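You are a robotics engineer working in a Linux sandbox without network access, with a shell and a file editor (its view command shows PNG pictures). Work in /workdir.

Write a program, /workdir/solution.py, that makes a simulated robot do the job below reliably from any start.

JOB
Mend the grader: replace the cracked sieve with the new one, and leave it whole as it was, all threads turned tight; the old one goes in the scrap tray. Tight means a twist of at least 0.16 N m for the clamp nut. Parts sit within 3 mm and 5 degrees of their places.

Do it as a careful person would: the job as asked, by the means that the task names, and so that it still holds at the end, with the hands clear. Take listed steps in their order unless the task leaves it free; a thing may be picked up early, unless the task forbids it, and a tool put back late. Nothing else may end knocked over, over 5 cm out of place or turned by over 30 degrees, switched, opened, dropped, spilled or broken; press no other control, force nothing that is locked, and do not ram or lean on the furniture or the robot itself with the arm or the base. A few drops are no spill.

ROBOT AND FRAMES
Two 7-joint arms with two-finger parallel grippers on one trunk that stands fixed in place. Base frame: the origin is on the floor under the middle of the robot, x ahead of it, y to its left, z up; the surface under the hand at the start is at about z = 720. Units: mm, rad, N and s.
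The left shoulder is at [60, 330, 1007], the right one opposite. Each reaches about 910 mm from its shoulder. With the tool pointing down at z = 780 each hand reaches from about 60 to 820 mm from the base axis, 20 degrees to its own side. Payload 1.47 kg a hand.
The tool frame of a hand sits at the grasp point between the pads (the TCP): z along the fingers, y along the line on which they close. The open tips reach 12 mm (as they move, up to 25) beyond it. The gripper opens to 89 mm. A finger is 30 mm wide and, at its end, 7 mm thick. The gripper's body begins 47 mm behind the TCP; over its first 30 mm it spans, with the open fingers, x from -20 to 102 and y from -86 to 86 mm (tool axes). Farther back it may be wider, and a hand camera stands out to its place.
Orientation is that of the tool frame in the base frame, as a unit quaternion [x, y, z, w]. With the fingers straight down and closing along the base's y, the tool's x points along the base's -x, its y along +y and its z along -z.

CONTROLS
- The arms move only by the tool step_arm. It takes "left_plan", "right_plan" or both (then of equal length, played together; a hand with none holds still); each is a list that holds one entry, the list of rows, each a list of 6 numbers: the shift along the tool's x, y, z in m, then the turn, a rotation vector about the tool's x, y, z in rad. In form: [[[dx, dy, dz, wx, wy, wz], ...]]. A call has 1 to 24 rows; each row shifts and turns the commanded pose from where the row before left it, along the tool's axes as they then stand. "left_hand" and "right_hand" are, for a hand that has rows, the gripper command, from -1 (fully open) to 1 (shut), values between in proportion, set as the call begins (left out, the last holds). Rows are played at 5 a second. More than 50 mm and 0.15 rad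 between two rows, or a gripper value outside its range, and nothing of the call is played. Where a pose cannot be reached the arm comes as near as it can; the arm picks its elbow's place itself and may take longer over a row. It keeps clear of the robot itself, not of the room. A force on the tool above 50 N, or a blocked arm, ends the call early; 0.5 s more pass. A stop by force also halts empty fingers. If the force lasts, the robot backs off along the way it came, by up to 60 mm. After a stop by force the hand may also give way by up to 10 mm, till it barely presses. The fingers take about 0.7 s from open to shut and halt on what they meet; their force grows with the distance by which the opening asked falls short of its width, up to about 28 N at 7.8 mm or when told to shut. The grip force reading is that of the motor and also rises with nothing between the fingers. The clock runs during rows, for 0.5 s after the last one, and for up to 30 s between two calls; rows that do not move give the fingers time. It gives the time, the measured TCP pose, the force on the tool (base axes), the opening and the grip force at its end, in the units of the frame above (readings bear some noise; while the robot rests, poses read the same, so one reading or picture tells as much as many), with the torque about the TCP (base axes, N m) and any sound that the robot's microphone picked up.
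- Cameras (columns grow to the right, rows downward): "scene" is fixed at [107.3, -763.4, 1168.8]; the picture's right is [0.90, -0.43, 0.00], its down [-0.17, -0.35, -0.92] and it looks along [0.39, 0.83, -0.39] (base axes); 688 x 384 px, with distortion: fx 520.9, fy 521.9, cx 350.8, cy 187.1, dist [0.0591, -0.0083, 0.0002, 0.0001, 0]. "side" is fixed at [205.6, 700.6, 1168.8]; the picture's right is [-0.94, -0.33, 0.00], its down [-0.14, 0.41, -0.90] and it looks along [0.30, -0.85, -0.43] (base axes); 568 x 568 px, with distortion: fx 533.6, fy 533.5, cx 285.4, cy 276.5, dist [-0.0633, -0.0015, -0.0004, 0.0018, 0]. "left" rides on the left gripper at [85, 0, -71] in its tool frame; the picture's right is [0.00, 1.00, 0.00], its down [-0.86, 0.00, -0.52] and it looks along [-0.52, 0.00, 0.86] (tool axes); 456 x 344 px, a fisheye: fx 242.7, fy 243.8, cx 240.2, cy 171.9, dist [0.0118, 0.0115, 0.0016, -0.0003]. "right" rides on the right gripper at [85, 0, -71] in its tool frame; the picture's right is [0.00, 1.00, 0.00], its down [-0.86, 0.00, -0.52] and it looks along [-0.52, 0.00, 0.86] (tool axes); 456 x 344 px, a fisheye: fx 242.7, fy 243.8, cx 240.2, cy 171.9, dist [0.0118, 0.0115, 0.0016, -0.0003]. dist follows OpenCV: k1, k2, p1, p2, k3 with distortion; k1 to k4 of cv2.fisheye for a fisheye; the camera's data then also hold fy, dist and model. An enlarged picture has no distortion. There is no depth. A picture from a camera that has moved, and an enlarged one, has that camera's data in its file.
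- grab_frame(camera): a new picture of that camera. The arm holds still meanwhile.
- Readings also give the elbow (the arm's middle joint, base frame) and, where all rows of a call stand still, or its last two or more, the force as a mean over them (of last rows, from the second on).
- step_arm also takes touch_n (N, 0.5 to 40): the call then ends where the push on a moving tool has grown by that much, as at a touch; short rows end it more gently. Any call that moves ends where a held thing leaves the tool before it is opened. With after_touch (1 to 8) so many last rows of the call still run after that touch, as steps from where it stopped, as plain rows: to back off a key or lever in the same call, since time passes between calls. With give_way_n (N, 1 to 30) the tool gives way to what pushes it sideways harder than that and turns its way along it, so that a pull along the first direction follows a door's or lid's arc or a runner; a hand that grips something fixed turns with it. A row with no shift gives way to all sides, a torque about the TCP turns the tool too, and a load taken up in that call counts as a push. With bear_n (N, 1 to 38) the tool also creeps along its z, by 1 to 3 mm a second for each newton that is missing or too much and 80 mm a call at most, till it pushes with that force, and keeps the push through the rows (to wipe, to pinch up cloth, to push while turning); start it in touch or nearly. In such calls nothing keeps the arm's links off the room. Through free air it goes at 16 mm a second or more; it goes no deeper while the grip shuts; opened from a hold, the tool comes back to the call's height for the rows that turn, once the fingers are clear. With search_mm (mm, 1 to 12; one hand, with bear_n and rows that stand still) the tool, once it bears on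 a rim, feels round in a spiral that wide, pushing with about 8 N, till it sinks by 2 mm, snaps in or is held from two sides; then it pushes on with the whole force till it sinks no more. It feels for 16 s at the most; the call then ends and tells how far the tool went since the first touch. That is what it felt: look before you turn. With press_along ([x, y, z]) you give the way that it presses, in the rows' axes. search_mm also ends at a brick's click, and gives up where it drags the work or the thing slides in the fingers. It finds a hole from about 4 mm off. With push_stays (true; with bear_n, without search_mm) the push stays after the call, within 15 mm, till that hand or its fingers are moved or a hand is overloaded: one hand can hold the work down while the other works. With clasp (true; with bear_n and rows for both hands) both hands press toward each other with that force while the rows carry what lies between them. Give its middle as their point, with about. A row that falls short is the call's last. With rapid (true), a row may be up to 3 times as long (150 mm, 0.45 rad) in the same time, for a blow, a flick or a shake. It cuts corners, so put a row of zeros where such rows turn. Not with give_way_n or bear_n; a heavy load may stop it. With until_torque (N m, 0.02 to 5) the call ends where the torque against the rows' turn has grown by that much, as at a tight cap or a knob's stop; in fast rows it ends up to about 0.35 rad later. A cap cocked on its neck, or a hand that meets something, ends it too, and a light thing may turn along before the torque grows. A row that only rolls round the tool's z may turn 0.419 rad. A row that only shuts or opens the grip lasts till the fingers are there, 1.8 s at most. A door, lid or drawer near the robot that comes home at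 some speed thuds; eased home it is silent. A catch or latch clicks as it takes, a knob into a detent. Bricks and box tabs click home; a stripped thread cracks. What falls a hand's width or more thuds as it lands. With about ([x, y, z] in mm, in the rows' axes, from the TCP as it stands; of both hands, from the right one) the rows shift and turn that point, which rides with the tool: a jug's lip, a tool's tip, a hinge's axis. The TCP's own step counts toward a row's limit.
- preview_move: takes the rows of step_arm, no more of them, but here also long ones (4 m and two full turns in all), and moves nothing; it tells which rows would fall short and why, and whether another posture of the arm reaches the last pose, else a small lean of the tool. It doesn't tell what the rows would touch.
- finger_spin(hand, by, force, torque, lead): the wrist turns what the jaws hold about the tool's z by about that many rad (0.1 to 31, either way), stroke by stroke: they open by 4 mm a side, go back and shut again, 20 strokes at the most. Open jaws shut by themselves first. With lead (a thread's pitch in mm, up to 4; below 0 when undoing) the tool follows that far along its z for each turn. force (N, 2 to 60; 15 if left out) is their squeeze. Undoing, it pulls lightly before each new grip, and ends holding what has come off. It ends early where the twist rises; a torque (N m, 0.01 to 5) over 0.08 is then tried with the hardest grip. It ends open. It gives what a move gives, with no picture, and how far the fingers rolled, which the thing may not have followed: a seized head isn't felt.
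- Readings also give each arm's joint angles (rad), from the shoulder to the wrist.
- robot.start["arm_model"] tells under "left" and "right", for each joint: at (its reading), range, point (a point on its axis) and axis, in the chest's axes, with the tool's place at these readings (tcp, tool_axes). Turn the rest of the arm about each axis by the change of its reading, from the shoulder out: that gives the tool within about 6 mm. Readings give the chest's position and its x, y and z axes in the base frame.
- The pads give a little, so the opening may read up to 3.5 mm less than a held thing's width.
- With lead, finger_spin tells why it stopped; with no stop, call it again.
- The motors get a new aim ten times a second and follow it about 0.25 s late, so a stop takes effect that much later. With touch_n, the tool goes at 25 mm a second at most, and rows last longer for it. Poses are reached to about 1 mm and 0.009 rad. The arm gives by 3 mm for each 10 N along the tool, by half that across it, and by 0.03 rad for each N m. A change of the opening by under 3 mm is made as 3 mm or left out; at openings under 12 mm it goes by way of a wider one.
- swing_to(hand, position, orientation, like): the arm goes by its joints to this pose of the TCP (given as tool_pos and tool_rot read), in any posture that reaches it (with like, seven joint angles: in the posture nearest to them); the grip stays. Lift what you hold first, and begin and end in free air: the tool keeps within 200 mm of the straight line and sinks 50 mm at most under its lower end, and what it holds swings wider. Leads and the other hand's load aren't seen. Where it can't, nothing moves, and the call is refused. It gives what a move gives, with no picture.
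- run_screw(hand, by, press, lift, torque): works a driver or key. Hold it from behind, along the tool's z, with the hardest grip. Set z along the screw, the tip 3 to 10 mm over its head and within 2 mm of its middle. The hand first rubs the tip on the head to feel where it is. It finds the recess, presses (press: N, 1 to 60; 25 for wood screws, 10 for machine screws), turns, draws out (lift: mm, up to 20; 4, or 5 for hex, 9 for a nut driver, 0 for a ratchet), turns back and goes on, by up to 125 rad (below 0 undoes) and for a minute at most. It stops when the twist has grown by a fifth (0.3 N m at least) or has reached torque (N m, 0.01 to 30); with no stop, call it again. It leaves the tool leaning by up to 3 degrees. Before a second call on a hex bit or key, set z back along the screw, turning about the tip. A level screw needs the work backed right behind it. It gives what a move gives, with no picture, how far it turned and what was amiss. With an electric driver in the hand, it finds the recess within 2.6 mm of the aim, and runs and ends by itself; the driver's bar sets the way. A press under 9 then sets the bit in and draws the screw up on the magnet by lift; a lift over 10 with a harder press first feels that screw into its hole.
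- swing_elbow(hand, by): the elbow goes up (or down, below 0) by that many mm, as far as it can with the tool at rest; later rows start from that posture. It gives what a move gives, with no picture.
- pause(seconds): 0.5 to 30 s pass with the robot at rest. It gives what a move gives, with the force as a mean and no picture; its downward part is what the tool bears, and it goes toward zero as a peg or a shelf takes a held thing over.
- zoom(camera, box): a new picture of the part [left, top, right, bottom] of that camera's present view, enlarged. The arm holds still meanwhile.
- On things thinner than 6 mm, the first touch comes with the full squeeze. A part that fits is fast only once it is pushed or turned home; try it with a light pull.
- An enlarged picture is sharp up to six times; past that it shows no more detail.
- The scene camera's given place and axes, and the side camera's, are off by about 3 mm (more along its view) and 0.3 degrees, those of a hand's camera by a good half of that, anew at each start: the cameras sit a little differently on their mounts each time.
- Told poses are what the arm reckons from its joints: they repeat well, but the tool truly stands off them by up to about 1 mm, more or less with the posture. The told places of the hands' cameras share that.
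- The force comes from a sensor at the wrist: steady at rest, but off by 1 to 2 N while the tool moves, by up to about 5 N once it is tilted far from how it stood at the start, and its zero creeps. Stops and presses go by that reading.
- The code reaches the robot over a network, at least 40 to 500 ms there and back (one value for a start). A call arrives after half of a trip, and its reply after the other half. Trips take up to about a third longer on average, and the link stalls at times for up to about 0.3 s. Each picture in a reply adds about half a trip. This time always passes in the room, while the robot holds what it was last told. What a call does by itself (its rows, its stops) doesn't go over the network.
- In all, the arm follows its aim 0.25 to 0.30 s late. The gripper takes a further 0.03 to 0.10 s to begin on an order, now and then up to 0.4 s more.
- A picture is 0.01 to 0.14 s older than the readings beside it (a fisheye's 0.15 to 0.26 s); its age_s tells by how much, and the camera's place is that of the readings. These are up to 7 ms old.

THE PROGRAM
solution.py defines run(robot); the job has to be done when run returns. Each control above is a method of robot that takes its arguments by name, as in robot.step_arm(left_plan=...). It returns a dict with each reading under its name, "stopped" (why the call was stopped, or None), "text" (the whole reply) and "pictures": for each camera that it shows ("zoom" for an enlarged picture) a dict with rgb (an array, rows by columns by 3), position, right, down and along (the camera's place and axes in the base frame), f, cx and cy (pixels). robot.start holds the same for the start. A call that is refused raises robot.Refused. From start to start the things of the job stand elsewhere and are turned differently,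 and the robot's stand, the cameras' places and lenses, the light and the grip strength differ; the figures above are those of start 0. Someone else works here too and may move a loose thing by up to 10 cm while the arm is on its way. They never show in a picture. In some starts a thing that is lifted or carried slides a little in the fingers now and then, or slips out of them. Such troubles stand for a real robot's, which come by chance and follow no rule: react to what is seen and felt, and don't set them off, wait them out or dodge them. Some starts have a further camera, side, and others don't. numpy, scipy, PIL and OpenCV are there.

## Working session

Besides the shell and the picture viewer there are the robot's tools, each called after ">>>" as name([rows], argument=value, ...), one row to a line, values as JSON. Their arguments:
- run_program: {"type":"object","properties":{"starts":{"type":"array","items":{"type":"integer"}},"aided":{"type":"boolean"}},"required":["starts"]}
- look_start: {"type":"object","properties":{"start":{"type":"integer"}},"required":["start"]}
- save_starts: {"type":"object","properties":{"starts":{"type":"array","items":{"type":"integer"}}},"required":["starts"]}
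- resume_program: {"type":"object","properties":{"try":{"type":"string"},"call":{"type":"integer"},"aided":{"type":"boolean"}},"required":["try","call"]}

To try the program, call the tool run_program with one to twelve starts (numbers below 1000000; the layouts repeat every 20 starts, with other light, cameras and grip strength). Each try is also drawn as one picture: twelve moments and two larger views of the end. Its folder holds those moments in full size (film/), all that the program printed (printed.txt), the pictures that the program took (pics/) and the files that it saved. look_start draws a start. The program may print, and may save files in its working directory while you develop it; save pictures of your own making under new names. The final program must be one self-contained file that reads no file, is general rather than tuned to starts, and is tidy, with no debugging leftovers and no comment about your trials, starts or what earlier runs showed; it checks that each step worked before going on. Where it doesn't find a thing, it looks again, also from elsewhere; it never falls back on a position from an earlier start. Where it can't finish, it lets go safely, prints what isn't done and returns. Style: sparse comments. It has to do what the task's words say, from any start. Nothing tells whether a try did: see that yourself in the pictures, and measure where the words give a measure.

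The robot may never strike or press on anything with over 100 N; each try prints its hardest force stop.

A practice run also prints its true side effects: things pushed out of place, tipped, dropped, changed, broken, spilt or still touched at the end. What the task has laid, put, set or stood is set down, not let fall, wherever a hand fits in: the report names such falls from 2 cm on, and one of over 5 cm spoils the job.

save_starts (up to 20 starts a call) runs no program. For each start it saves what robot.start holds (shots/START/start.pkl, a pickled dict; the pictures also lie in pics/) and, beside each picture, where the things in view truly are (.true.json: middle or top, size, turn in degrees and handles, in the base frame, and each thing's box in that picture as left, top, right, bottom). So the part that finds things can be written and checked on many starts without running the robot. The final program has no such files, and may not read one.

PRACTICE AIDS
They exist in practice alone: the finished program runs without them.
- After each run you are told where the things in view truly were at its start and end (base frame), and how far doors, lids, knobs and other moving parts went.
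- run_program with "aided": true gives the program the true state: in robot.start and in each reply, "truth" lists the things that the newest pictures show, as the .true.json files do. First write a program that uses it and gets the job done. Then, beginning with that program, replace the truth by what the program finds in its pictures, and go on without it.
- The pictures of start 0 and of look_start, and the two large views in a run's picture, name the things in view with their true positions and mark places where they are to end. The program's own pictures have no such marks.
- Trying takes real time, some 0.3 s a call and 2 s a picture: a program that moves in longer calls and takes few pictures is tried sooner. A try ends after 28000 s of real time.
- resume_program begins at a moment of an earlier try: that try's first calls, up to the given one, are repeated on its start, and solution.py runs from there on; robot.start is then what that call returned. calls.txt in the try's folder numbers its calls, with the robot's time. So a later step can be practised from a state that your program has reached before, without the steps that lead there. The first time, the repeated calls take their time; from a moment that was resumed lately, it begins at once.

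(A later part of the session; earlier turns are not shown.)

```bash
cd /workdir && ls -la . src tools runs && cat src/a_vision.py
```

```text
.:
total 48
drwxr-xr-x  9 agent agent 4096 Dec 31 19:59 .
drwxr-xr-x 22 root  root  4096 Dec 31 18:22 ..
-rw-r--r--  1 agent agent 3523 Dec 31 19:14 lib0.py
drwxr-xr-x  2 agent agent 4096 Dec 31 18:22 pics
drwxr-xr-x 17 agent agent 4096 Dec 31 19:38 runs
drwxr-xr-x 22 agent agent 4096 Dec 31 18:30 shots
-rw-r--r--  1 agent agent 4652 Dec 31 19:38 solution.py
drwxr-xr-x  2 agent agent 4096 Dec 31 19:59 src
drwxr-xr-x  3 agent agent 4096 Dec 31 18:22 start0
drwxr-xr-x  2 agent agent 4096 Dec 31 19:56 tools
drwxr-xr-x  2 agent agent 4096 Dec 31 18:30 view

runs:
total 68
drwxr-xr-x 17 agent agent 4096 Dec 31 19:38 .
drwxr-xr-x  9 agent agent 4096 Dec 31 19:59 ..
drwxr-xr-x  4 agent agent 4096 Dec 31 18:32 002_start0
drwxr-xr-x  4 agent agent 4096 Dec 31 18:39 003_start0
drwxr-xr-x  4 agent agent 4096 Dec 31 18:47 004_start0
drwxr-xr-x  4 agent agent 4096 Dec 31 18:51 005_start0
drwxr-xr-x  4 agent agent 4096 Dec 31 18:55 006_start0
drwxr-xr-x  4 agent agent 4096 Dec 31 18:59 007_start0
drwxr-xr-x  4 agent agent 4096 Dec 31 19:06 008_start0
drwxr-xr-x  4 agent agent 4096 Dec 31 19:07 009_start0
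drwxr-xr-x  4 agent agent 4096 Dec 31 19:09 010_start0
drwxr-xr-x  4 agent agent 4096 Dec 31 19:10 011_start0
drwxr-xr-x  4 agent agent 4096 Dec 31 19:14 012_start0
drwxr-xr-x  4 agent agent 4096 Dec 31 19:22 013_start0
drwxr-xr-x  4 agent agent 4096 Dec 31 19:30 014_start0
drwxr-xr-x  4 agent agent 4096 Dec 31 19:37 015_start0
drwxr-xr-x  4 agent agent 4096 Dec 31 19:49 016_start0

src:
total 20
drwxr-xr-x 2 agent agent  4096 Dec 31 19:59 .
drwxr-xr-x 9 agent agent  4096 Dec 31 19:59 ..
-rw-r--r-- 1 agent agent 10486 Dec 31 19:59 a_vision.py

tools:
total 20
drwxr-xr-x 2 agent agent 4096 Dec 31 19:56 .
drwxr-xr-x 9 agent agent 4096 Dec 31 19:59 ..
-rw-r--r-- 1 agent agent  304 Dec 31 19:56 io_.py
-rw-r--r-- 1 agent agent  795 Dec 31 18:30 mont.py
-rw-r--r-- 1 agent agent  661 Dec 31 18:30 sum.py
"""Replace the cracked sieve of the button grader.

Units are mm and rad in the base frame. The pose of a part is
[x, y, z of the middle of its foot, lean about x, lean about y, yaw].
"""
import cv2
import numpy as np
from scipy.optimize import least_squares
from scipy.spatial.transform import Rotation

UP = np.array([0.0, 0.0, 1.0])


def rot(vector):
    return cv2.Rodrigues(np.array(vector, float))[0]


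def rotvec(matrix):
    return Rotation.from_matrix(matrix).as_rotvec()


def wrap(angle, period=2 * np.pi):
    return (angle + period / 2) % period - period / 2


def unit(v):
    return v / np.linalg.norm(v, axis=-1, keepdims=True)


def apart(a, b):
    return np.linalg.norm(np.asarray(a)[..., :2] - np.asarray(b)[..., :2], axis=-1)


def level(xy, z, yaw=0.0):
    return np.array([xy[0], xy[1], z, 0.0, 0.0, yaw])


def axes_of(pose):
    return rot([pose[3], pose[4], 0]) @ rot(UP * pose[5])


def pose_of(position, axes):
    lean = np.cross(UP, axes[:, 2])
    lean *= np.arctan2(np.linalg.norm(lean), axes[2, 2]) / max(np.linalg.norm(lean), 1e-12)
    flat = rot(-lean) @ axes
    return np.array([*position, lean[0], lean[1], np.arctan2(flat[1, 0], flat[0, 0])])


def lean_of(pose):
    return np.hypot(pose[3], pose[4])


def ring(radius, z=0.0, n=48, phase=0.0):
    a = phase + np.arange(n) * 2 * np.pi / n
    return np.column_stack([radius * np.cos(a), radius * np.sin(a), np.full(n, float(z))])


def disc(radius, step):
    g = np.arange(-(radius // step), radius // step + 1) * step
    x, y = np.meshgrid(g, g)
    keep = np.hypot(x, y) <= radius
    return np.column_stack([x[keep], y[keep], np.zeros(keep.sum())])


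def fingertip(opening):
    """How far the tips reach beyond the TCP."""
    return np.interp(opening, [0, 20, 30, 40, 60, 89], [25, 25.5, 25, 24.4, 21.4, 12.7])


# ---------------------------------------------------------------- pictures

def tint(colours, name):
    r, g, b = colours[..., 0], colours[..., 1], colours[..., 2]
    if name == "yellow":
        return np.minimum(r, g) - b
    if name == "red":
        return r - np.maximum(g, b)
    if name == "green":
        return g - np.maximum(r, b)
    if name == "blue":
        return b - np.maximum(r, g)
    if name == "cream":
        return (r + g) / 2 - b + 0.2 * g
    return -(r + g + b) / 3


class View:
    """A picture with its camera. fix corrects the mount; tool is (position, axes, opening)."""

    def __init__(self, picture, fix=np.zeros(6), tool=None):
        self.picture, self.tool = picture, tool
        self.rgb = cv2.GaussianBlur(np.asarray(picture["rgb"], np.float32), (0, 0), 0.7)
        self.log = np.log(self.rgb + 10)
        self.eye, self.axes = self.mounted(fix)

    def mounted(self, fix):
        told = np.column_stack([self.picture[k] for k in ("right", "down", "along")])
        return self.picture["position"] + told @ fix[:3], told @ rot(fix[3:])

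    def project(self, points, plain=False):
        pic = self.picture
        x, y, z = np.moveaxis((points - self.eye) @ self.axes, -1, 0)
        k = pic.get("dist")
        if pic.get("model") == "fisheye" and not plain:
            r = np.hypot(x, y) + 1e-9
            t = np.arctan2(r, z)
            s = t * np.polyval([k[3], k[2], k[1], k[0], 1], np.minimum(t, 1.5) ** 2) / r
            u, v = x * s, y * s
        else:
            u, v = x / np.maximum(z, 1e-3), y / np.maximum(z, 1e-3)
            if k is not None and not plain:
                q = np.minimum(u * u + v * v, 2)
                s = np.polyval([k[4], k[1], k[0], 1], q)
                u, v = (u * s + 2 * k[2] * u * v + k[3] * (q + 2 * u * u),
                        v * s + 2 * k[3] * u * v + k[2] * (q + 2 * v * v))
        return np.stack([pic["f"] * u + pic["cx"], pic.get("fy", pic["f"]) * v + pic["cy"]], -1)

    def sample(self, image, points):
        """Values of the image at the points; NaN outside it."""
        uv = np.clip(self.project(points), -9, 9999).astype(np.float32)
        flat = uv.reshape(-1, 2)
        rows = np.resize(flat, (-(-len(flat) // 1024), 1024, 2))
        got = cv2.remap(image, rows, None, cv2.INTER_LINEAR, borderValue=(np.nan,) * 3)
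        return got.reshape(-1, *image.shape[2:])[:len(flat)].reshape(*uv.shape[:-1], *image.shape[2:])

    def fingers_hide(self, points):
        hidden = np.zeros(points.shape[:-1], bool)
        if self.tool is not None:
            position, axes, opening = self.tool
            eye, ray = (self.eye - position) @ axes, (points - self.eye) @ axes
            tip = fingertip(opening)
            for x in (17, 0, -17):
                t = (x - eye[0]) / np.minimum(ray[..., 0], -1e-6)
                out, z = np.abs(eye[1] + t * ray[..., 1]) - opening / 2, eye[2] + t * ray[..., 2]
                hidden |= (z < tip + 2) & (out > -2) & (out < 16 + 1.5 * np.maximum(0, tip - 30 - z))
                hidden |= z < -42
        return hidden


# ---------------------------------------------------------------- parts

class Shape:
    """A turned part: rings of (inner radius, outer radius, foot, top) with rows of holes in its floor."""

    def __init__(self, colour, rings, rims, holes=(), lobes=0.0):
        self.colour, self.rings, self.holes, self.lobes = colour, rings, holes, lobes
        self.radius = max(r[1] for r in rings)
        self.height = max(r[3] for r in rings)
        loops = [ring(r, z, 120) for r, z in rims]
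        for loop in loops:
            loop[:, :2] *= self.swell(loop)[:, None]
        for count, radius, size, phase in holes:
            for middle in ring(radius, 0, count, phase):
                loops += [middle + ring(size / 2, z, 14) for z in (0, 3)]
        self.points = np.vstack(loops)
        self.tangents = unit(np.vstack([np.roll(p, -1, 0) - np.roll(p, 1, 0) for p in loops]))
        self.on_rim = np.arange(len(self.points)) < 120 * len(rims)

    def swell(self, p):
        return 1 + self.lobes * (np.cos(6 * np.arctan2(p[..., 1], p[..., 0])) - 1)

    def hit(self, eye, points):
        """Whether the rays from the eye through the points meet the part (in its own frame)."""
        ray = points - eye
        ray = ray / np.minimum(ray[:, 2:], -1e-6)
        met = np.zeros(len(points), bool)
        for inner, outer, foot, top in self.rings:
            levels = np.linspace(foot, top, int((top - foot) / 1.5) + 2)
            p = eye + (levels - eye[2])[:, None, None] * ray
            r = np.hypot(p[..., 0], p[..., 1]) / (self.swell(p) if self.lobes else 1)
            solid = (r >= inner) & (r <= outer)
            for count, radius, size, phase in self.holes if top <= 3 else ():
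                a = wrap(np.arctan2(p[..., 1], p[..., 0]) - phase, 2 * np.pi / count)
                solid &= np.hypot(r * np.cos(a) - radius, r * np.sin(a)) > size / 2
            met |= solid.any(0)
        return met

    def hides(self, pose, eye, points):
        axes = axes_of(pose)
        return self.hit((eye - pose[:3]) @ axes, (points - pose[:3]) @ axes)


def sieve(colour, holes):
    rings = [(53, 56, 6, 27), (49, 52.5, 0, 9), (0, 50, 0, 3), (0, 10, 0, 20)]
    return Shape(colour, rings, [(56, 27), (56, 6)], holes)


YELLOW = sieve("yellow", [(13, 39, 16, 0.0), (6, 19.5, 16, 0.0)])
RED = sieve("red", [(10, 37, 20, 0.0)])
LID = Shape("cream", [(0, 56, 6, 9), (0, 52.5, 0, 6), (0, 15, 9, 28)], [(56, 9), (56, 6)])
NUT = Shape("dark", [(0, 20, 4, 19), (0, 13, 0, 4)], [(20, 19), (20, 4)], lobes=0.07)
BASE = Shape("dark", [(0, 70, 0, 10)], [(70, 10), (70, 0)])


def outline(view, shape, pose, blockers=()):
    """The visible silhouette: indices of the shape's points, and outward directions in its frame."""
    axes = axes_of(pose)
    eye = (view.eye - pose[:3]) @ axes
    side = unit(np.cross(shape.points - eye, shape.tangents))
    a, b = shape.hit(eye, shape.points + 0.3 * side), shape.hit(eye, shape.points - 0.3 * side)
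    out = np.where(a[:, None], -side, side)
    keep = a != b
    for shift in (-2, 2):
        p = (shape.points + shift * out) @ axes.T + pose[:3]
        keep &= np.isfinite(view.sample(view.rgb[..., 0], p)) & ~view.fingers_hide(p)
        for other, other_pose in blockers:
            keep &= ~other.hides(other_pose, view.eye, p)
    return np.flatnonzero(keep), out[keep]


def trace(view, shape, pose, reach, blockers=(), rim_only=False):
    """Edges near the silhouette, as model points and the planes (camera frame) they should lie in."""
    index, out = outline(view, shape, pose, blockers)
    if rim_only:
        index, out = index[shape.on_rim[index]], out[shape.on_rim[index]]
    if len(index) < 8:
        return np.zeros((0, 3)), np.zeros((0, 3)), 0
    axes = axes_of(pose)
    p = shape.points[index] @ axes.T + pose[:3]
    out, along = out @ axes.T, shape.tangents[index] @ axes.T
    s = np.arange(-reach - 0.5, reach + 0.55, 0.1)
    lines = p[:, None] + s[:, None] * out[:, None]
    image = tint(view.rgb, shape.colour)
    profile = np.mean([view.sample(image, lines + d * along[:, None]) for d in (-0.7, 0, 0.7)], 0)
    drop = np.nan_to_num(profile[:, :-6] - profile[:, 6:])
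    drop = cv2.GaussianBlur(drop.astype(np.float32), (7, 1), 1.5)
    peak = drop.argmax(1)
    strength = drop.max(1)
    good = (peak > 0) & (peak < drop.shape[1] - 1) & (strength > max(0.8, 0.15 * np.median(strength)))
    seen = p + s[peak + 3][:, None] * out
    planes = unit(np.cross(seen - view.eye, along)) @ view.axes
    return shape.points[index][good], planes[good], len(index)


def misses(points, planes, pose, eye, axes):
    return (((points @ axes_of(pose).T + pose[:3] - eye) @ axes) * planes).sum(1)


def fit(view, shape, pose, sigma, blockers=(), reaches=(4, 2, 1.2), rim_only=False):
    """Refine a pose; sigma is how well each of its values is known. Also gives the share of edges that agree."""
    start, sigma = np.array(pose, float), np.maximum(sigma, 1e-6)
    pose, share = start, 0.0
    for reach in reaches:
        points, planes, count = trace(view, shape, pose, reach, blockers, rim_only)
        if len(points) < 8:
            return start, 0.0
        scale = reach / 6

        def errors(x):
            e = misses(points, planes, start + x * sigma, view.eye, view.axes) / scale
            return np.concatenate([np.sign(e) * np.sqrt(np.log1p(e * e)), x])

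        pose = start + least_squares(errors, (pose - start) / sigma, max_nfev=30).x * sigma
        share = np.sum(np.abs(misses(points, planes, pose, view.eye, view.axes)) < 0.5) / count
    return pose, share
```

```bash
cd /workdir && cat lib0.py && cat /tmp/g.py && cat tools/io_.py tools/sum.py tools/mont.py && cat solution.py
```

```text
import numpy as np, cv2, time
from scipy.spatial.transform import Rotation as Rot
def down(yaw=0.0):
    return Rot.from_euler('z',yaw).as_matrix()@np.diag([-1.,1,-1])
class Bot:
    def __init__(s,robot):
        s.r=robot; s.last=robot.start; s.cmd={}
    def sync(s,h): s.cmd[h]=s.pose(h)
    def pose(s,h):
        return np.array(s.last[h+'_tool_pos'],float),Rot.from_quat(s.last[h+'_tool_rot']).as_matrix()
    def rows(s,h,p,R=None,step=40.,turn=0.12):
        p0,R0=s.cmd.get(h) or s.pose(h); R=R0 if R is None else R; p=np.array(p,float)
        w=Rot.from_matrix(R0.T@R).as_rotvec()
        n=max(1,int(np.ceil(max(np.linalg.norm(p-p0)/step,np.linalg.norm(w)/turn))))
        out=[]
        for k in range(n):
            Rk=R0@Rot.from_rotvec(w*k/n).as_matrix()
            out.append([*(Rk.T@(p-p0)/n/1000),*(w/n)])
        return [[float(x) for x in r] for r in out]
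    def step(s,h,rows,grip=None,**kw):
        a={h+'_plan':[rows]}
        if grip is not None: a[h+'_hand']=grip
        s.last=s.r.step_arm(**a,**kw); return s.last
    def move(s,h,p,R=None,grip=None,step=40.,turn=0.12,**kw):
        rows=s.rows(h,p,R,step,turn); R=(s.cmd.get(h) or s.pose(h))[1] if R is None else R
        while rows:
            s.step(h,rows[:24],grip,**kw); rows=rows[24:]
            if s.last['stopped']:
                s.cmd[h]=(np.array([p[0],p[1],s.pose(h)[0][2]]),R); return s.last
        m,Rm=s.pose(h); p=np.array(p,float)
        s.cmd[h]=(p+0.4*(m-p),R@Rot.from_rotvec(0.4*Rot.from_matrix(R.T@Rm).as_rotvec()).as_matrix())
        return s.last
def project(pic,P):
    P=np.atleast_2d(P)-pic['position']
    X=np.stack([P@pic['right'],P@pic['down'],P@pic['along']],-1)
    f,fy=pic['f'],pic.get('fy',pic['f']); d=pic.get('dist')
    if pic.get('model')=='fisheye':
        r=np.hypot(X[:,0],X[:,1]); t=np.arctan2(r,X[:,2])
        td=t*(1+d[0]*t**2+d[1]*t**4+d[2]*t**6+d[3]*t**8); u=X[:,0]*td/r; v=X[:,1]*td/r
    else:
        u=X[:,0]/X[:,2]; v=X[:,1]/X[:,2]
        if d is not None:
            r2=u*u+v*v; k=1+d[0]*r2+d[1]*r2**2+d[4]*r2**3
            u,v=u*k+2*d[2]*u*v+d[3]*(r2+2*u*u),v*k+d[2]*(r2+2*v*v)+2*d[3]*u*v
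    return np.stack([f*u+pic['cx'],fy*v+pic['cy']],-1)
def zoom_at(b,cam,pic,P,r):
    c=project(pic,P)[0]; hw=pic['f']*r/np.linalg.norm(np.array(P)-pic['position'])
    H,W=pic['rgb'].shape[:2]
    box=[int(max(0,c[0]-hw)),int(max(0,c[1]-hw)),int(min(W,c[0]+hw)),int(min(H,c[1]+hw))]
    z=b.r.zoom(camera=cam,box=box); p=z['pictures']['zoom']
    return p
def show(b,h,tag=''):
    r=b.last
    print(tag,'t',r['t'],'p',r[h+'_tool_pos'],'yaw %.1f'%np.degrees(np.arctan2(*(-b.pose(h)[1][1::-1,0]))),'F',r[h+'_wrist_force'],'T',r[h+'_wrist_torque'],'o',r[h+'_opening'],'g',r[h+'_grasp_force'],'j7',r[h+'_joint angles'][6],'stop',str(r['stopped'])[:24])
    extra=[l for l in r['text'].split('\n') if not l.startswith(('left_','right_','chest','t:','left joints allow','stops so far','right joints allow'))]
    if extra: print('    ',[e for e in extra if 'changed by as much' not in e])
def still(b,h,n=3,grip=None,**kw):
    return b.step(h,[[0.]*6]*n,grip,**kw)
def gv(w): return float(np.clip(1-2*w/88.8,-1,1))

def tr(b,names):
    print('   truth',[(t['name'],t['centre'],t['yaw'],t['tilt']) for t in b.last.get('truth',[]) if t['name'] in names and 'centre' in t])
def st(b,h,tag,n):
    show(b,h,tag); r=b.r.grab_frame(camera=h)
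    print('   truth',[(t['name'],t['centre'],t['yaw'],t['tilt']) for t in r.get('truth',[]) if t['name'] in (n,'grader base') and 'centre' in t])
import sys; sys.path[:0]=['/workdir/src','/workdir/tools']
from a_vision import *; from io_ import load; from mont import mont
import glob,time
def calibrate(views,shape,pose,rim_only=False,sz=0.01):
    fix=np.zeros(6); p0=pose.copy()
    sig=np.array([9,9,sz,1e-6,1e-6,0.1]+[2]*3+[0.004]*3)
    for reach in (4,2,1.2,1.2):
        for v in views: v.eye,v.axes=v.mounted(fix)
        obs=[trace(v,shape,pose,reach,rim_only=rim_only) for v in views]
        def err(x):
            y=x*sig
            e=np.concatenate([misses(o[0],o[1],p0+y[:6],*v.mounted(y[6:])) for o,v in zip(obs,views)])/(reach/6)
            return np.concatenate([np.sign(e)*np.sqrt(np.log1p(e*e))*0.3,x])
        y=least_squares(err,np.concatenate([pose-p0,fix])/sig).x*sig; pose=p0+y[:6]; fix=y[6:]
    for v in views: v.eye,v.axes=v.mounted(fix)
    return pose,fix
if __name__=='__main__':
    np.set_printoptions(precision=3,suppress=True)
    vs=[View(load(f)) for f in sorted(glob.glob('runs/006_start0/pics/*zoom.png'))[-4:]]
    pose,fix=calibrate(vs,YELLOW,level((407,-279),720),True); print(pose,fix); np.save('/tmp/fix0.npy',fix)
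    for v in vs: print(fit(v,YELLOW,pose,[5,5,5,1e-6,1e-6,1e-6],rim_only=True))
    def blobs(v,pose,col,z):
        g=np.arange(-50,50.01,0.1); X,Y=np.meshgrid(g,g); P=np.stack([X+pose[0],Y+pose[1],0*X+pose[2]+z],-1)
        im=v.sample(tint(v.log,col),P); m=((im<0.35)&(np.hypot(X,Y)<49)).astype(np.uint8)
        n,l,st,c=cv2.connectedComponentsWithStats(m); o=[]
        for k in range(1,n):
            if st[k,4]>8000:
                x,y=c[k]*0.1-50; o.append((np.hypot(x,y),np.degrees(np.arctan2(y,x)),2*np.sqrt(st[k,4]/np.pi)*0.1))
        return np.array(sorted(o,key=lambda t:(t[0]>28,t[1])))
    for v in vs[:2]:
        o=blobs(v,pose,'yellow',1.5); 
        for sel,n in ((o[:,0]<28,6),(o[:,0]>28,13)):
            print(sel.sum(),o[sel][:,0].mean(),o[sel][:,2].max(),'phase',np.degrees(np.angle(np.exp(1j*n*np.radians(o[sel][:,1]-169)).mean()))/n)
    z8=[View(load(f),fix) for f in sorted(glob.glob('runs/008_start0/pics/*zoom.png'))]
    for v in z8[:2]:
        p,s=fit(v,RED,level((639,31),720),[5,5,5,1e-6,1e-6,1e-6],rim_only=True); print(p,s)
        o=blobs(v,p,'red',1.5); print(len(o),o[:,0].mean(),o[:,2].max(),np.degrees(np.angle(np.exp(10j*np.radians(o[:,1]+94)).mean()))/10)
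    for v in z8[2:4]: print(fit(v,LID,level((589,-249),720),[5,5,5,1e-6,1e-6,1e-6]))
    for v in z8[4:6]:
        p,s=fit(v,NUT,level((382,-99),720,np.radians(1)),[5,5,1e-3,1e-6,1e-6,.3]); print(p,s)
        a=np.radians(np.arange(0,360,5.)); r=np.arange(12,25,0.05)
        P=p[:3]+np.stack([np.cos(a+p[5])[:,None]*r,np.sin(a+p[5])[:,None]*r,0*a[:,None]*r+19],-1)
        I=v.sample(v.rgb[...,1],P); e=r[np.argmax(np.diff(I,axis=1),1)]; print(np.median(e.reshape(6,12),0))
import json, cv2, numpy as np
def load(path):
    path=path.replace('.png','').replace('.json','')
    d=json.load(open(path+'.json'))
    for k in ('position','right','down','along','dist'):
        if k in d: d[k]=np.array(d[k],float)
    d['rgb']=cv2.imread(path+'.png')[:,:,::-1].copy()
    return d
import pickle, json, glob, os, sys
import numpy as np
for s in map(int,sys.argv[1:]):
    st=pickle.load(open(f'shots/{s}/start.pkl','rb'))
    th={}
    for f in glob.glob(f'shots/{s}/pics/*.true.json'):
        for t in json.load(open(f))['things']:
            if 'centre' in t: th[t['name']+str(t['centre'][:2]) if t['name']=='thumb nut' else t['name']]=t
    print('==',s,list(st['pictures']),st['left_tool_pos'],st['right_tool_pos'],st['chest position'], np.round(st['chest axes'][0],3))
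    for k,t in sorted(th.items(),key=lambda kv:(kv[1]['centre'][0],kv[1]['centre'][2])):
        print('   ',t['name'],t['centre'],t['size'],t['yaw'],t['foot_top_z'])
import sys, cv2, numpy as np
def mont(files,out,cols,scale=1,labels=None):
    ims=[cv2.imread(f) if isinstance(f,str) else f for f in files]
    if scale!=1: ims=[cv2.resize(i,None,fx=scale,fy=scale,interpolation=cv2.INTER_AREA if scale<1 else cv2.INTER_CUBIC) for i in ims]
    h=max(i.shape[0] for i in ims); w=max(i.shape[1] for i in ims)
    rows=(len(ims)+cols-1)//cols
    M=np.zeros((rows*h,cols*w,3),np.uint8)
    for k,i in enumerate(ims):
        r,c=divmod(k,cols); M[r*h:r*h+i.shape[0],c*w:c*w+i.shape[1]]=i
        lab=labels[k] if labels else (files[k] if isinstance(files[k],str) else str(k))
        cv2.putText(M,lab[-30:],(c*w+3,r*h+14),0,0.45,(0,0,255),1)
    cv2.imwrite(out,M)
if __name__=='__main__':
    mont(sys.argv[4:],sys.argv[1],int(sys.argv[2]),float(sys.argv[3]))
import numpy as np, cv2, time
from scipy.spatial.transform import Rotation as Rot
def down(yaw=0.0):
    return Rot.from_euler('z',yaw).as_matrix()@np.diag([-1.,1,-1])
class Bot:
    def __init__(s,robot):
        s.r=robot; s.last=robot.start; s.cmd={}
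    def sync(s,h): s.cmd[h]=s.pose(h)
    def pose(s,h):
        return np.array(s.last[h+'_tool_pos'],float),Rot.from_quat(s.last[h+'_tool_rot']).as_matrix()
    def rows(s,h,p,R=None,step=40.,turn=0.12):
        p0,R0=s.cmd.get(h) or s.pose(h); R=R0 if R is None else R; p=np.array(p,float)
        w=Rot.from_matrix(R0.T@R).as_rotvec()
        n=max(1,int(np.ceil(max(np.linalg.norm(p-p0)/step,np.linalg.norm(w)/turn))))
        out=[]
        for k in range(n):
            Rk=R0@Rot.from_rotvec(w*k/n).as_matrix()
            out.append([*(Rk.T@(p-p0)/n/1000),*(w/n)])
        return [[float(x) for x in r] for r in out]
    def step(s,h,rows,grip=None,**kw):
        a={h+'_plan':[rows]}
        if grip is not None: a[h+'_hand']=grip
        s.last=s.r.step_arm(**a,**kw); return s.last
    def move(s,h,p,R=None,grip=None,step=40.,turn=0.12,**kw):
        rows=s.rows(h,p,R,step,turn); R=(s.cmd.get(h) or s.pose(h))[1] if R is None else R
        while rows:
            s.step(h,rows[:24],grip,**kw); rows=rows[24:]
            if s.last['stopped']:
                s.cmd[h]=(np.array([p[0],p[1],s.pose(h)[0][2]]),R); return s.last
        m,Rm=s.pose(h); p=np.array(p,float)
        s.cmd[h]=(p+0.4*(m-p),R@Rot.from_rotvec(0.4*Rot.from_matrix(R.T@Rm).as_rotvec()).as_matrix())
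        return s.last
def project(pic,P):
    P=np.atleast_2d(P)-pic['position']
    X=np.stack([P@pic['right'],P@pic['down'],P@pic['along']],-1)
    f,fy=pic['f'],pic.get('fy',pic['f']); d=pic.get('dist')
    if pic.get('model')=='fisheye':
        r=np.hypot(X[:,0],X[:,1]); t=np.arctan2(r,X[:,2])
        td=t*(1+d[0]*t**2+d[1]*t**4+d[2]*t**6+d[3]*t**8); u=X[:,0]*td/r; v=X[:,1]*td/r
    else:
        u=X[:,0]/X[:,2]; v=X[:,1]/X[:,2]
        if d is not None:
            r2=u*u+v*v; k=1+d[0]*r2+d[1]*r2**2+d[4]*r2**3
            u,v=u*k+2*d[2]*u*v+d[3]*(r2+2*u*u),v*k+d[2]*(r2+2*v*v)+2*d[3]*u*v
    return np.stack([f*u+pic['cx'],fy*v+pic['cy']],-1)
def zoom_at(b,cam,pic,P,r):
    c=project(pic,P)[0]; hw=pic['f']*r/np.linalg.norm(np.array(P)-pic['position'])
    H,W=pic['rgb'].shape[:2]
    box=[int(max(0,c[0]-hw)),int(max(0,c[1]-hw)),int(min(W,c[0]+hw)),int(min(H,c[1]+hw))]
    z=b.r.zoom(camera=cam,box=box); p=z['pictures']['zoom']
    return p
def show(b,h,tag=''):
    r=b.last
    print(tag,'t',r['t'],'p',r[h+'_tool_pos'],'yaw %.1f'%np.degrees(np.arctan2(*(-b.pose(h)[1][1::-1,0]))),'F',r[h+'_wrist_force'],'T',r[h+'_wrist_torque'],'o',r[h+'_opening'],'g',r[h+'_grasp_force'],'j7',r[h+'_joint angles'][6],'stop',str(r['stopped'])[:24])
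    extra=[l for l in r['text'].split('\n') if not l.startswith(('left_','right_','chest','t:','left joints allow','stops so far','right joints allow'))]
    if extra: print('    ',[e for e in extra if 'changed by as much' not in e])
def still(b,h,n=3,grip=None,**kw):
    return b.step(h,[[0.]*6]*n,grip,**kw)
def gv(w): return float(np.clip(1-2*w/88.8,-1,1))

def tr(b,names):
    print('   truth',[(t['name'],t['centre'],t['yaw'],t['tilt']) for t in b.last.get('truth',[]) if t['name'] in names and 'centre' in t])
def st(b,h,tag,n):
    show(b,h,tag); r=b.r.grab_frame(camera=h)
    print('   truth',[(t['name'],t['centre'],t['yaw'],t['tilt']) for t in r.get('truth',[]) if t['name'] in (n,'grader base') and 'centre' in t])
def run(robot):
    b=Bot(robot); h='right'; b.last=robot.pause(seconds=0.5)
    n='clamp nut'
    still(b,h,1,gv(54)); b.step(h,[[0,0,0,0,0,-0.4]]*11); b.sync(h); b.move(h,[508,-101,884]); still(b,h,1,1)
    def rep(k):
        r=b.last; T=[r[h+'_wrist_torque'][2]]
        for i in range(3): T.append(robot.pause(seconds=0.5)[h+'_wrist_torque'][2])
        t=robot.grab_frame(camera=h)['truth']
        y=[x['yaw'] for x in t if x['name'] in (n,'grader base')]
        print(k,'z',r[h+'_tool_pos'][2],'yaw %.1f'%np.degrees(np.arctan2(*(-b.pose(h)[1][1::-1,0]))),r[h+'_wrist_force'],T,r[h+'_opening'],y,y[0]-y[1],str(r['stopped'])[:40],[l for l in r['text'].split('\n') if 'sound' in l or 'heard' in l])
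        return T,y
    still(b,h,5,bear_n=12,push_stays=True); print([l for l in b.last['text'].split('\n') if not l.startswith('left')]); rep('press')
    for k in range(22):
        b.step(h,[[0,0,0,0,0,0.05]]*2+[[0.]*6]*2,bear_n=12,push_stays=True); T,y=rep(k)
        if np.mean(T)>0.6 or y[1]<-105: break
    for k in range(10):
        b.step(h,[[0,0,0,0,0,-0.02]]*2+[[0.]*6]*2,bear_n=12,push_stays=True); T,y=rep(-k)
```

View /workdir/start0/pics/000_scene.png

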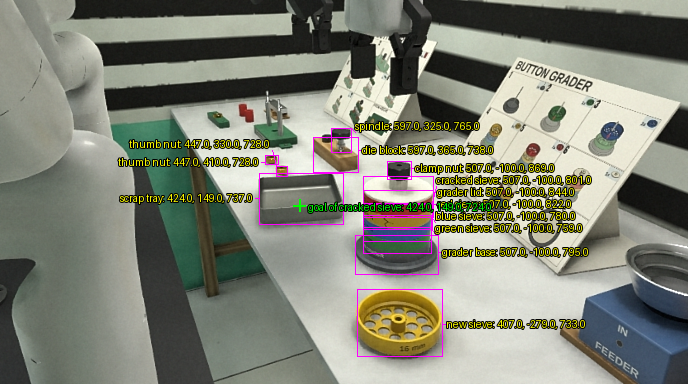

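```bash
cd /workdir && python tools/mont.py view/a.png 4 0.7 $(for i in $(seq 0 19); do echo shots/$i/pics/*scene.png; done) && ls shots/*/pics/*.png | awk -F/ '{print $2, $4}' | sort -n | awk '{a[$1]=a[$1]" "$2} END{for(k in a) print k, a[k]}' | sort -n; python tools/sum.py 0 1
```

```text
0  000_left.png 000_right.png 000_scene.png 000_side.png
1  000_left.png 000_right.png 000_scene.png 000_side.png
2  000_left.png 000_right.png 000_scene.png 000_side.png
3  000_left.png 000_right.png 000_scene.png 000_side.png
4  000_left.png 000_right.png 000_scene.png 000_side.png
5  000_left.png 000_right.png 000_scene.png 000_side.png
6  000_left.png 000_right.png 000_scene.png 000_side.png
7  000_left.png 000_right.png 000_scene.png 000_side.png
8  000_left.png 000_right.png 000_scene.png 000_side.png
9  000_left.png 000_right.png 000_scene.png 000_side.png
10  000_left.png 000_right.png 000_scene.png 000_side.png
11  000_left.png 000_right.png 000_scene.png 000_side.png
12  000_left.png 000_right.png 000_scene.png 000_side.png
13  000_left.png 000_right.png 000_scene.png 000_side.png
14  000_left.png 000_right.png 000_scene.png 000_side.png
15  000_left.png 000_right.png 000_scene.png 000_side.png
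16  000_left.png 000_right.png 000_scene.png 000_side.png
17  000_left.png 000_right.png 000_scene.png 000_side.png
18  000_left.png 000_right.png 000_scene.png 000_side.png
19  000_left.png 000_right.png 000_scene.png 000_side.png
== 0 ['scene', 'right', 'left', 'side'] [447.9, 116.7, 1043.6] [396.9, -236.1, 1053.2] [-0.1, -0.0, 1007.0] [ 1. -0.  0.]
    red plug [394.0, -446.0, 726.0] [13.0, 12.0, 72.0] 0.0 [720.0, 732.0]
    new sieve [407.0, -279.0, 733.0] [112.0, 112.0, 27.0] 169.0 [720.0, 747.0]
    scrap tray [424.0, 149.0, 737.0] [160.0, 160.0, 35.0] -106.0 [720.0, 755.0]
    thumb nut [447.0, 330.0, 728.0] [28.0, 28.0, 16.0] -90.0 [720.0, 736.0]
    thumb nut [447.0, 410.0, 728.0] [28.0, 28.0, 16.0] -90.0 [720.0, 736.0]
    blue plug [488.0, -474.0, 726.0] [13.0, 12.0, 56.0] 0.0 [720.0, 732.0]
    green sieve [507.0, -100.0, 759.0] [112.0, 112.0, 27.0] -90.0 [746.0, 773.0]
    blue sieve [507.0, -100.0, 780.0] [112.0, 112.0, 27.0] -90.0 [767.0, 794.0]
    grader base [507.0, -100.0, 795.0] [140.0, 140.0, 150.0] -90.0 [720.0, 870.0]
    cracked sieve [507.0, -100.0, 801.0] [112.0, 112.0, 27.0] -90.0 [788.0, 815.0]
    red sieve [507.0, -100.0, 822.0] [112.0, 112.0, 27.0] -90.0 [809.0, 836.0]
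    grader lid [507.0, -100.0, 844.0] [112.0, 112.0, 28.0] -90.0 [830.0, 858.0]
    clamp nut [507.0, -100.0, 869.0] [40.0, 40.0, 20.0] -90.0 [859.0, 879.0]
    die block [597.0, 365.0, 738.0] [170.0, 50.0, 36.0] -90.0 [720.0, 756.0]
    spindle [597.0, 325.0, 765.0] [50.0, 43.0, 83.0] -90.0 [724.0, 807.0]
== 1 ['scene', 'right', 'left', 'side'] [419.9, 194.7, 1084.7] [440.9, -140.0, 1016.9] [0.1, -0.0, 1007.1] [ 1. -0.  0.]
    black plug [447.0, -406.0, 726.0] [13.0, 12.0, 52.0] 0.0 [720.0, 732.0]
    red plug [494.0, -296.0, 726.0] [13.0, 12.0, 72.0] 0.0 [720.0, 732.0]
    new sieve [506.0, -111.0, 733.0] [112.0, 112.0, 27.0] -163.0 [720.0, 747.0]
    blue plug [588.0, -324.0, 726.0] [13.0, 12.0, 56.0] 0.0 [720.0, 732.0]
    green sieve [607.0, 50.0, 759.0] [112.0, 112.0, 27.0] -90.0 [746.0, 773.0]
    blue sieve [607.0, 50.0, 780.0] [112.0, 112.0, 27.0] -90.0 [767.0, 794.0]
    grader base [607.0, 50.0, 795.0] [140.0, 140.0, 150.0] -90.0 [720.0, 870.0]
    cracked sieve [607.0, 50.0, 801.0] [112.0, 112.0, 27.0] -90.0 [788.0, 815.0]
    red sieve [607.0, 50.0, 822.0] [112.0, 112.0, 27.0] -90.0 [809.0, 836.0]
    grader lid [607.0, 50.0, 844.0] [112.0, 112.0, 28.0] -90.0 [830.0, 858.0]
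    clamp nut [607.0, 50.0, 869.0] [40.0, 40.0, 20.0] -90.0 [859.0, 879.0]
```

View /workdir/view/a.png

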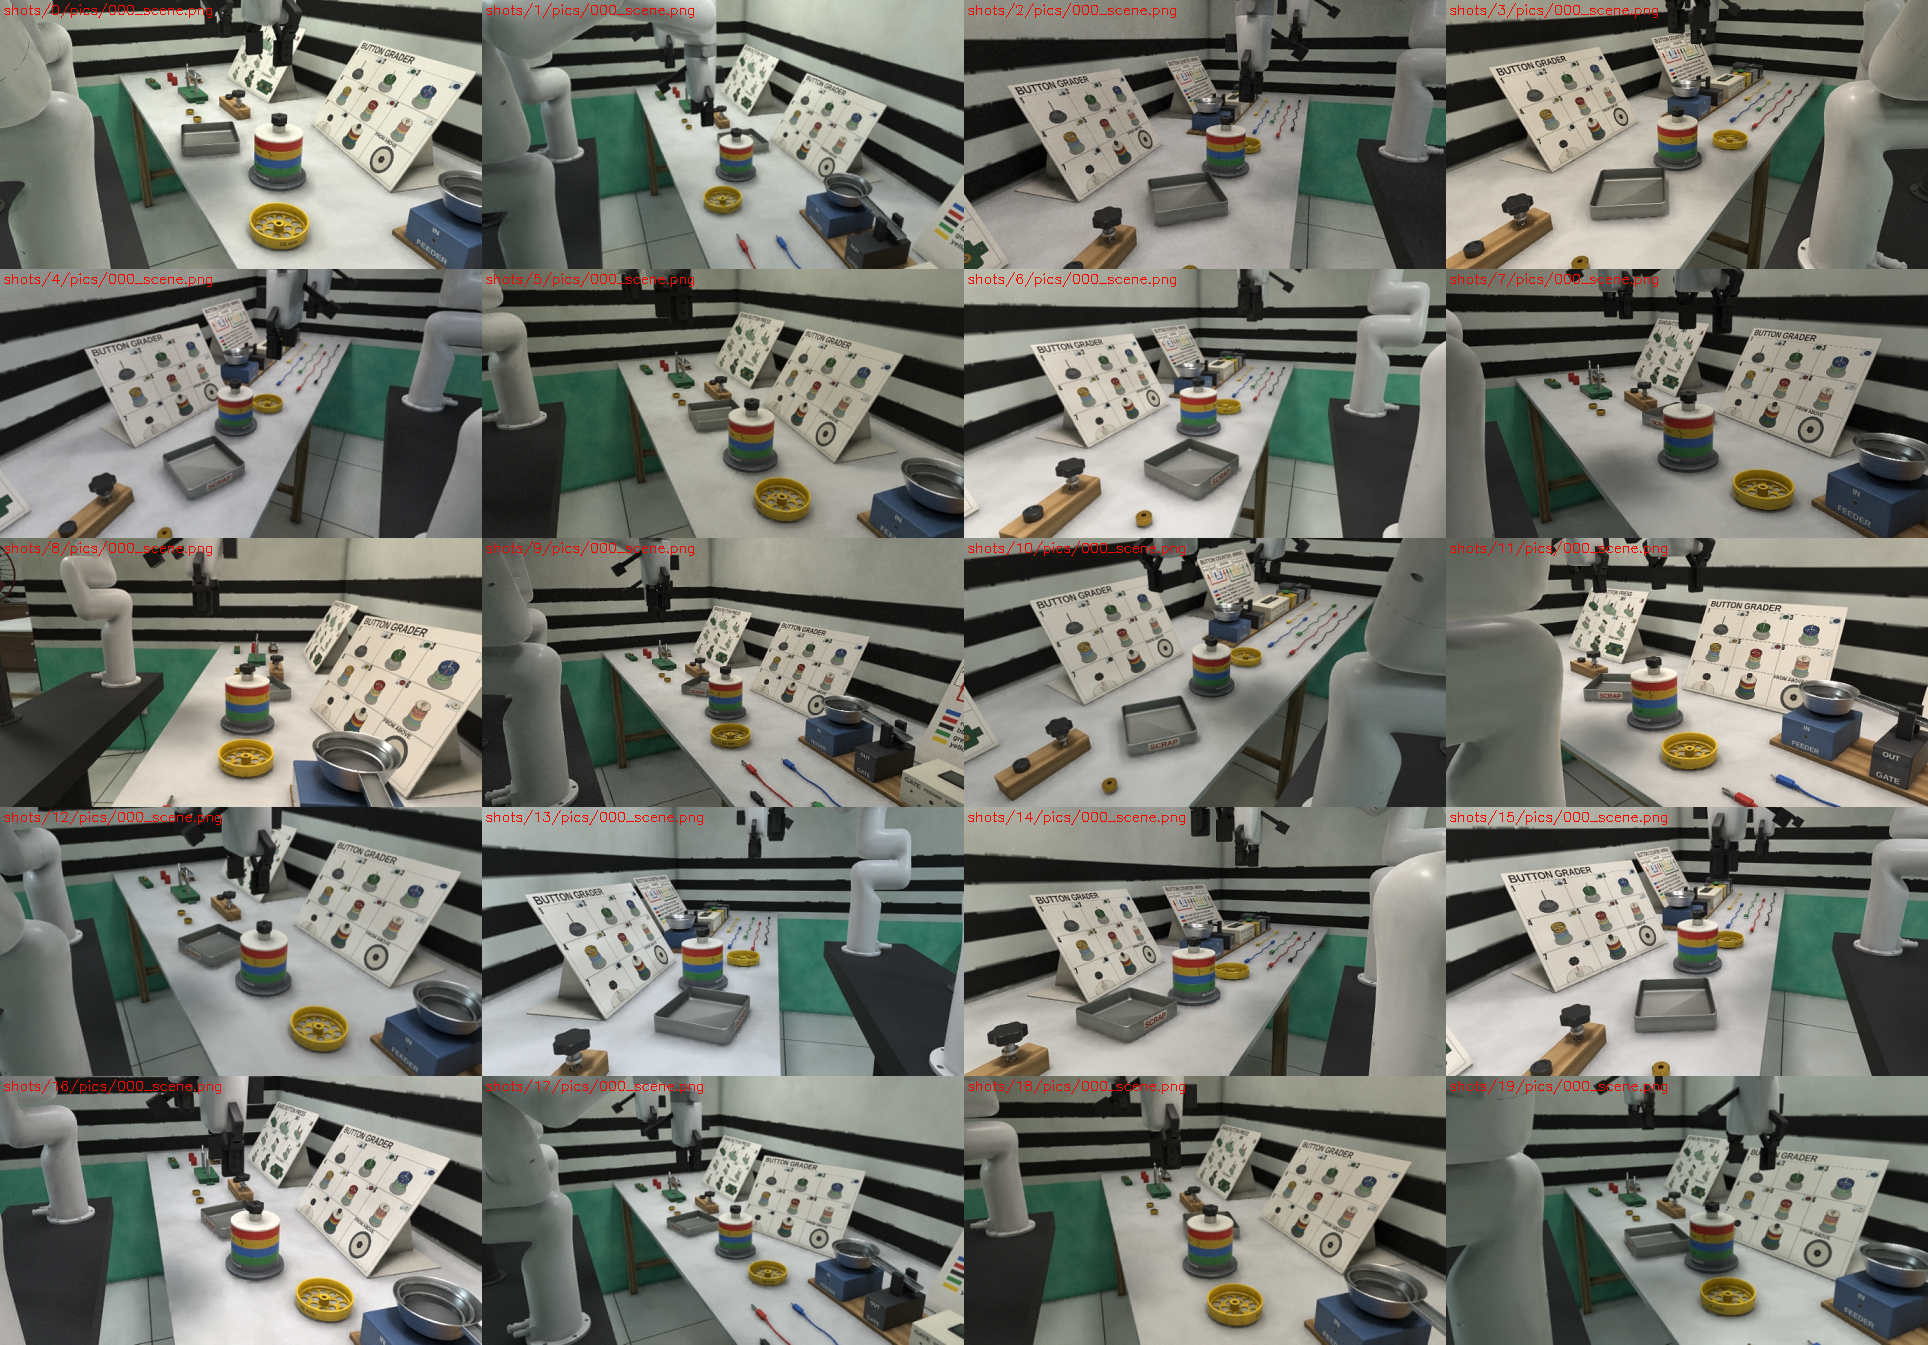

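```bash
cd /workdir && python tools/mont.py view/a.png 4 1 $(for i in 0 1 2 3 4 5; do echo shots/$i/pics/*left.png shots/$i/pics/*right.png; done); ls runs/005_start0/pics runs/008_start0/pics runs/012_start0/pics | grep png | tr '\n' ' '
```

```text
044_zoom.png 069_right.png 071_right.png 078_right.png 079_zoom.png 083_right.png 084_zoom.png 090_right.png 092_right.png 101_right.png 102_zoom.png 106_side.png 107_zoom.png 108_scene.png 109_zoom.png 241_right.png 244_right.png 249_right.png 250_zoom.png 254_right.png 255_zoom.png 263_right.png 266_right.png 269_right.png 274_right.png 275_zoom.png 279_right.png 280_zoom.png 287_right.png 291_right.png 293_right.png 298_right.png 299_zoom.png 303_right.png 304_zoom.png 311_right.png 315_right.png 276_right.png 281_right.png 285_right.png 288_right.png 291_right.png 293_right.png 298_right.png 301_right.png 304_right.png 308_right.png 310_right.png 314_right.png 317_right.png 320_right.png 322_right.png 323_side.png 324_zoom.png 
```

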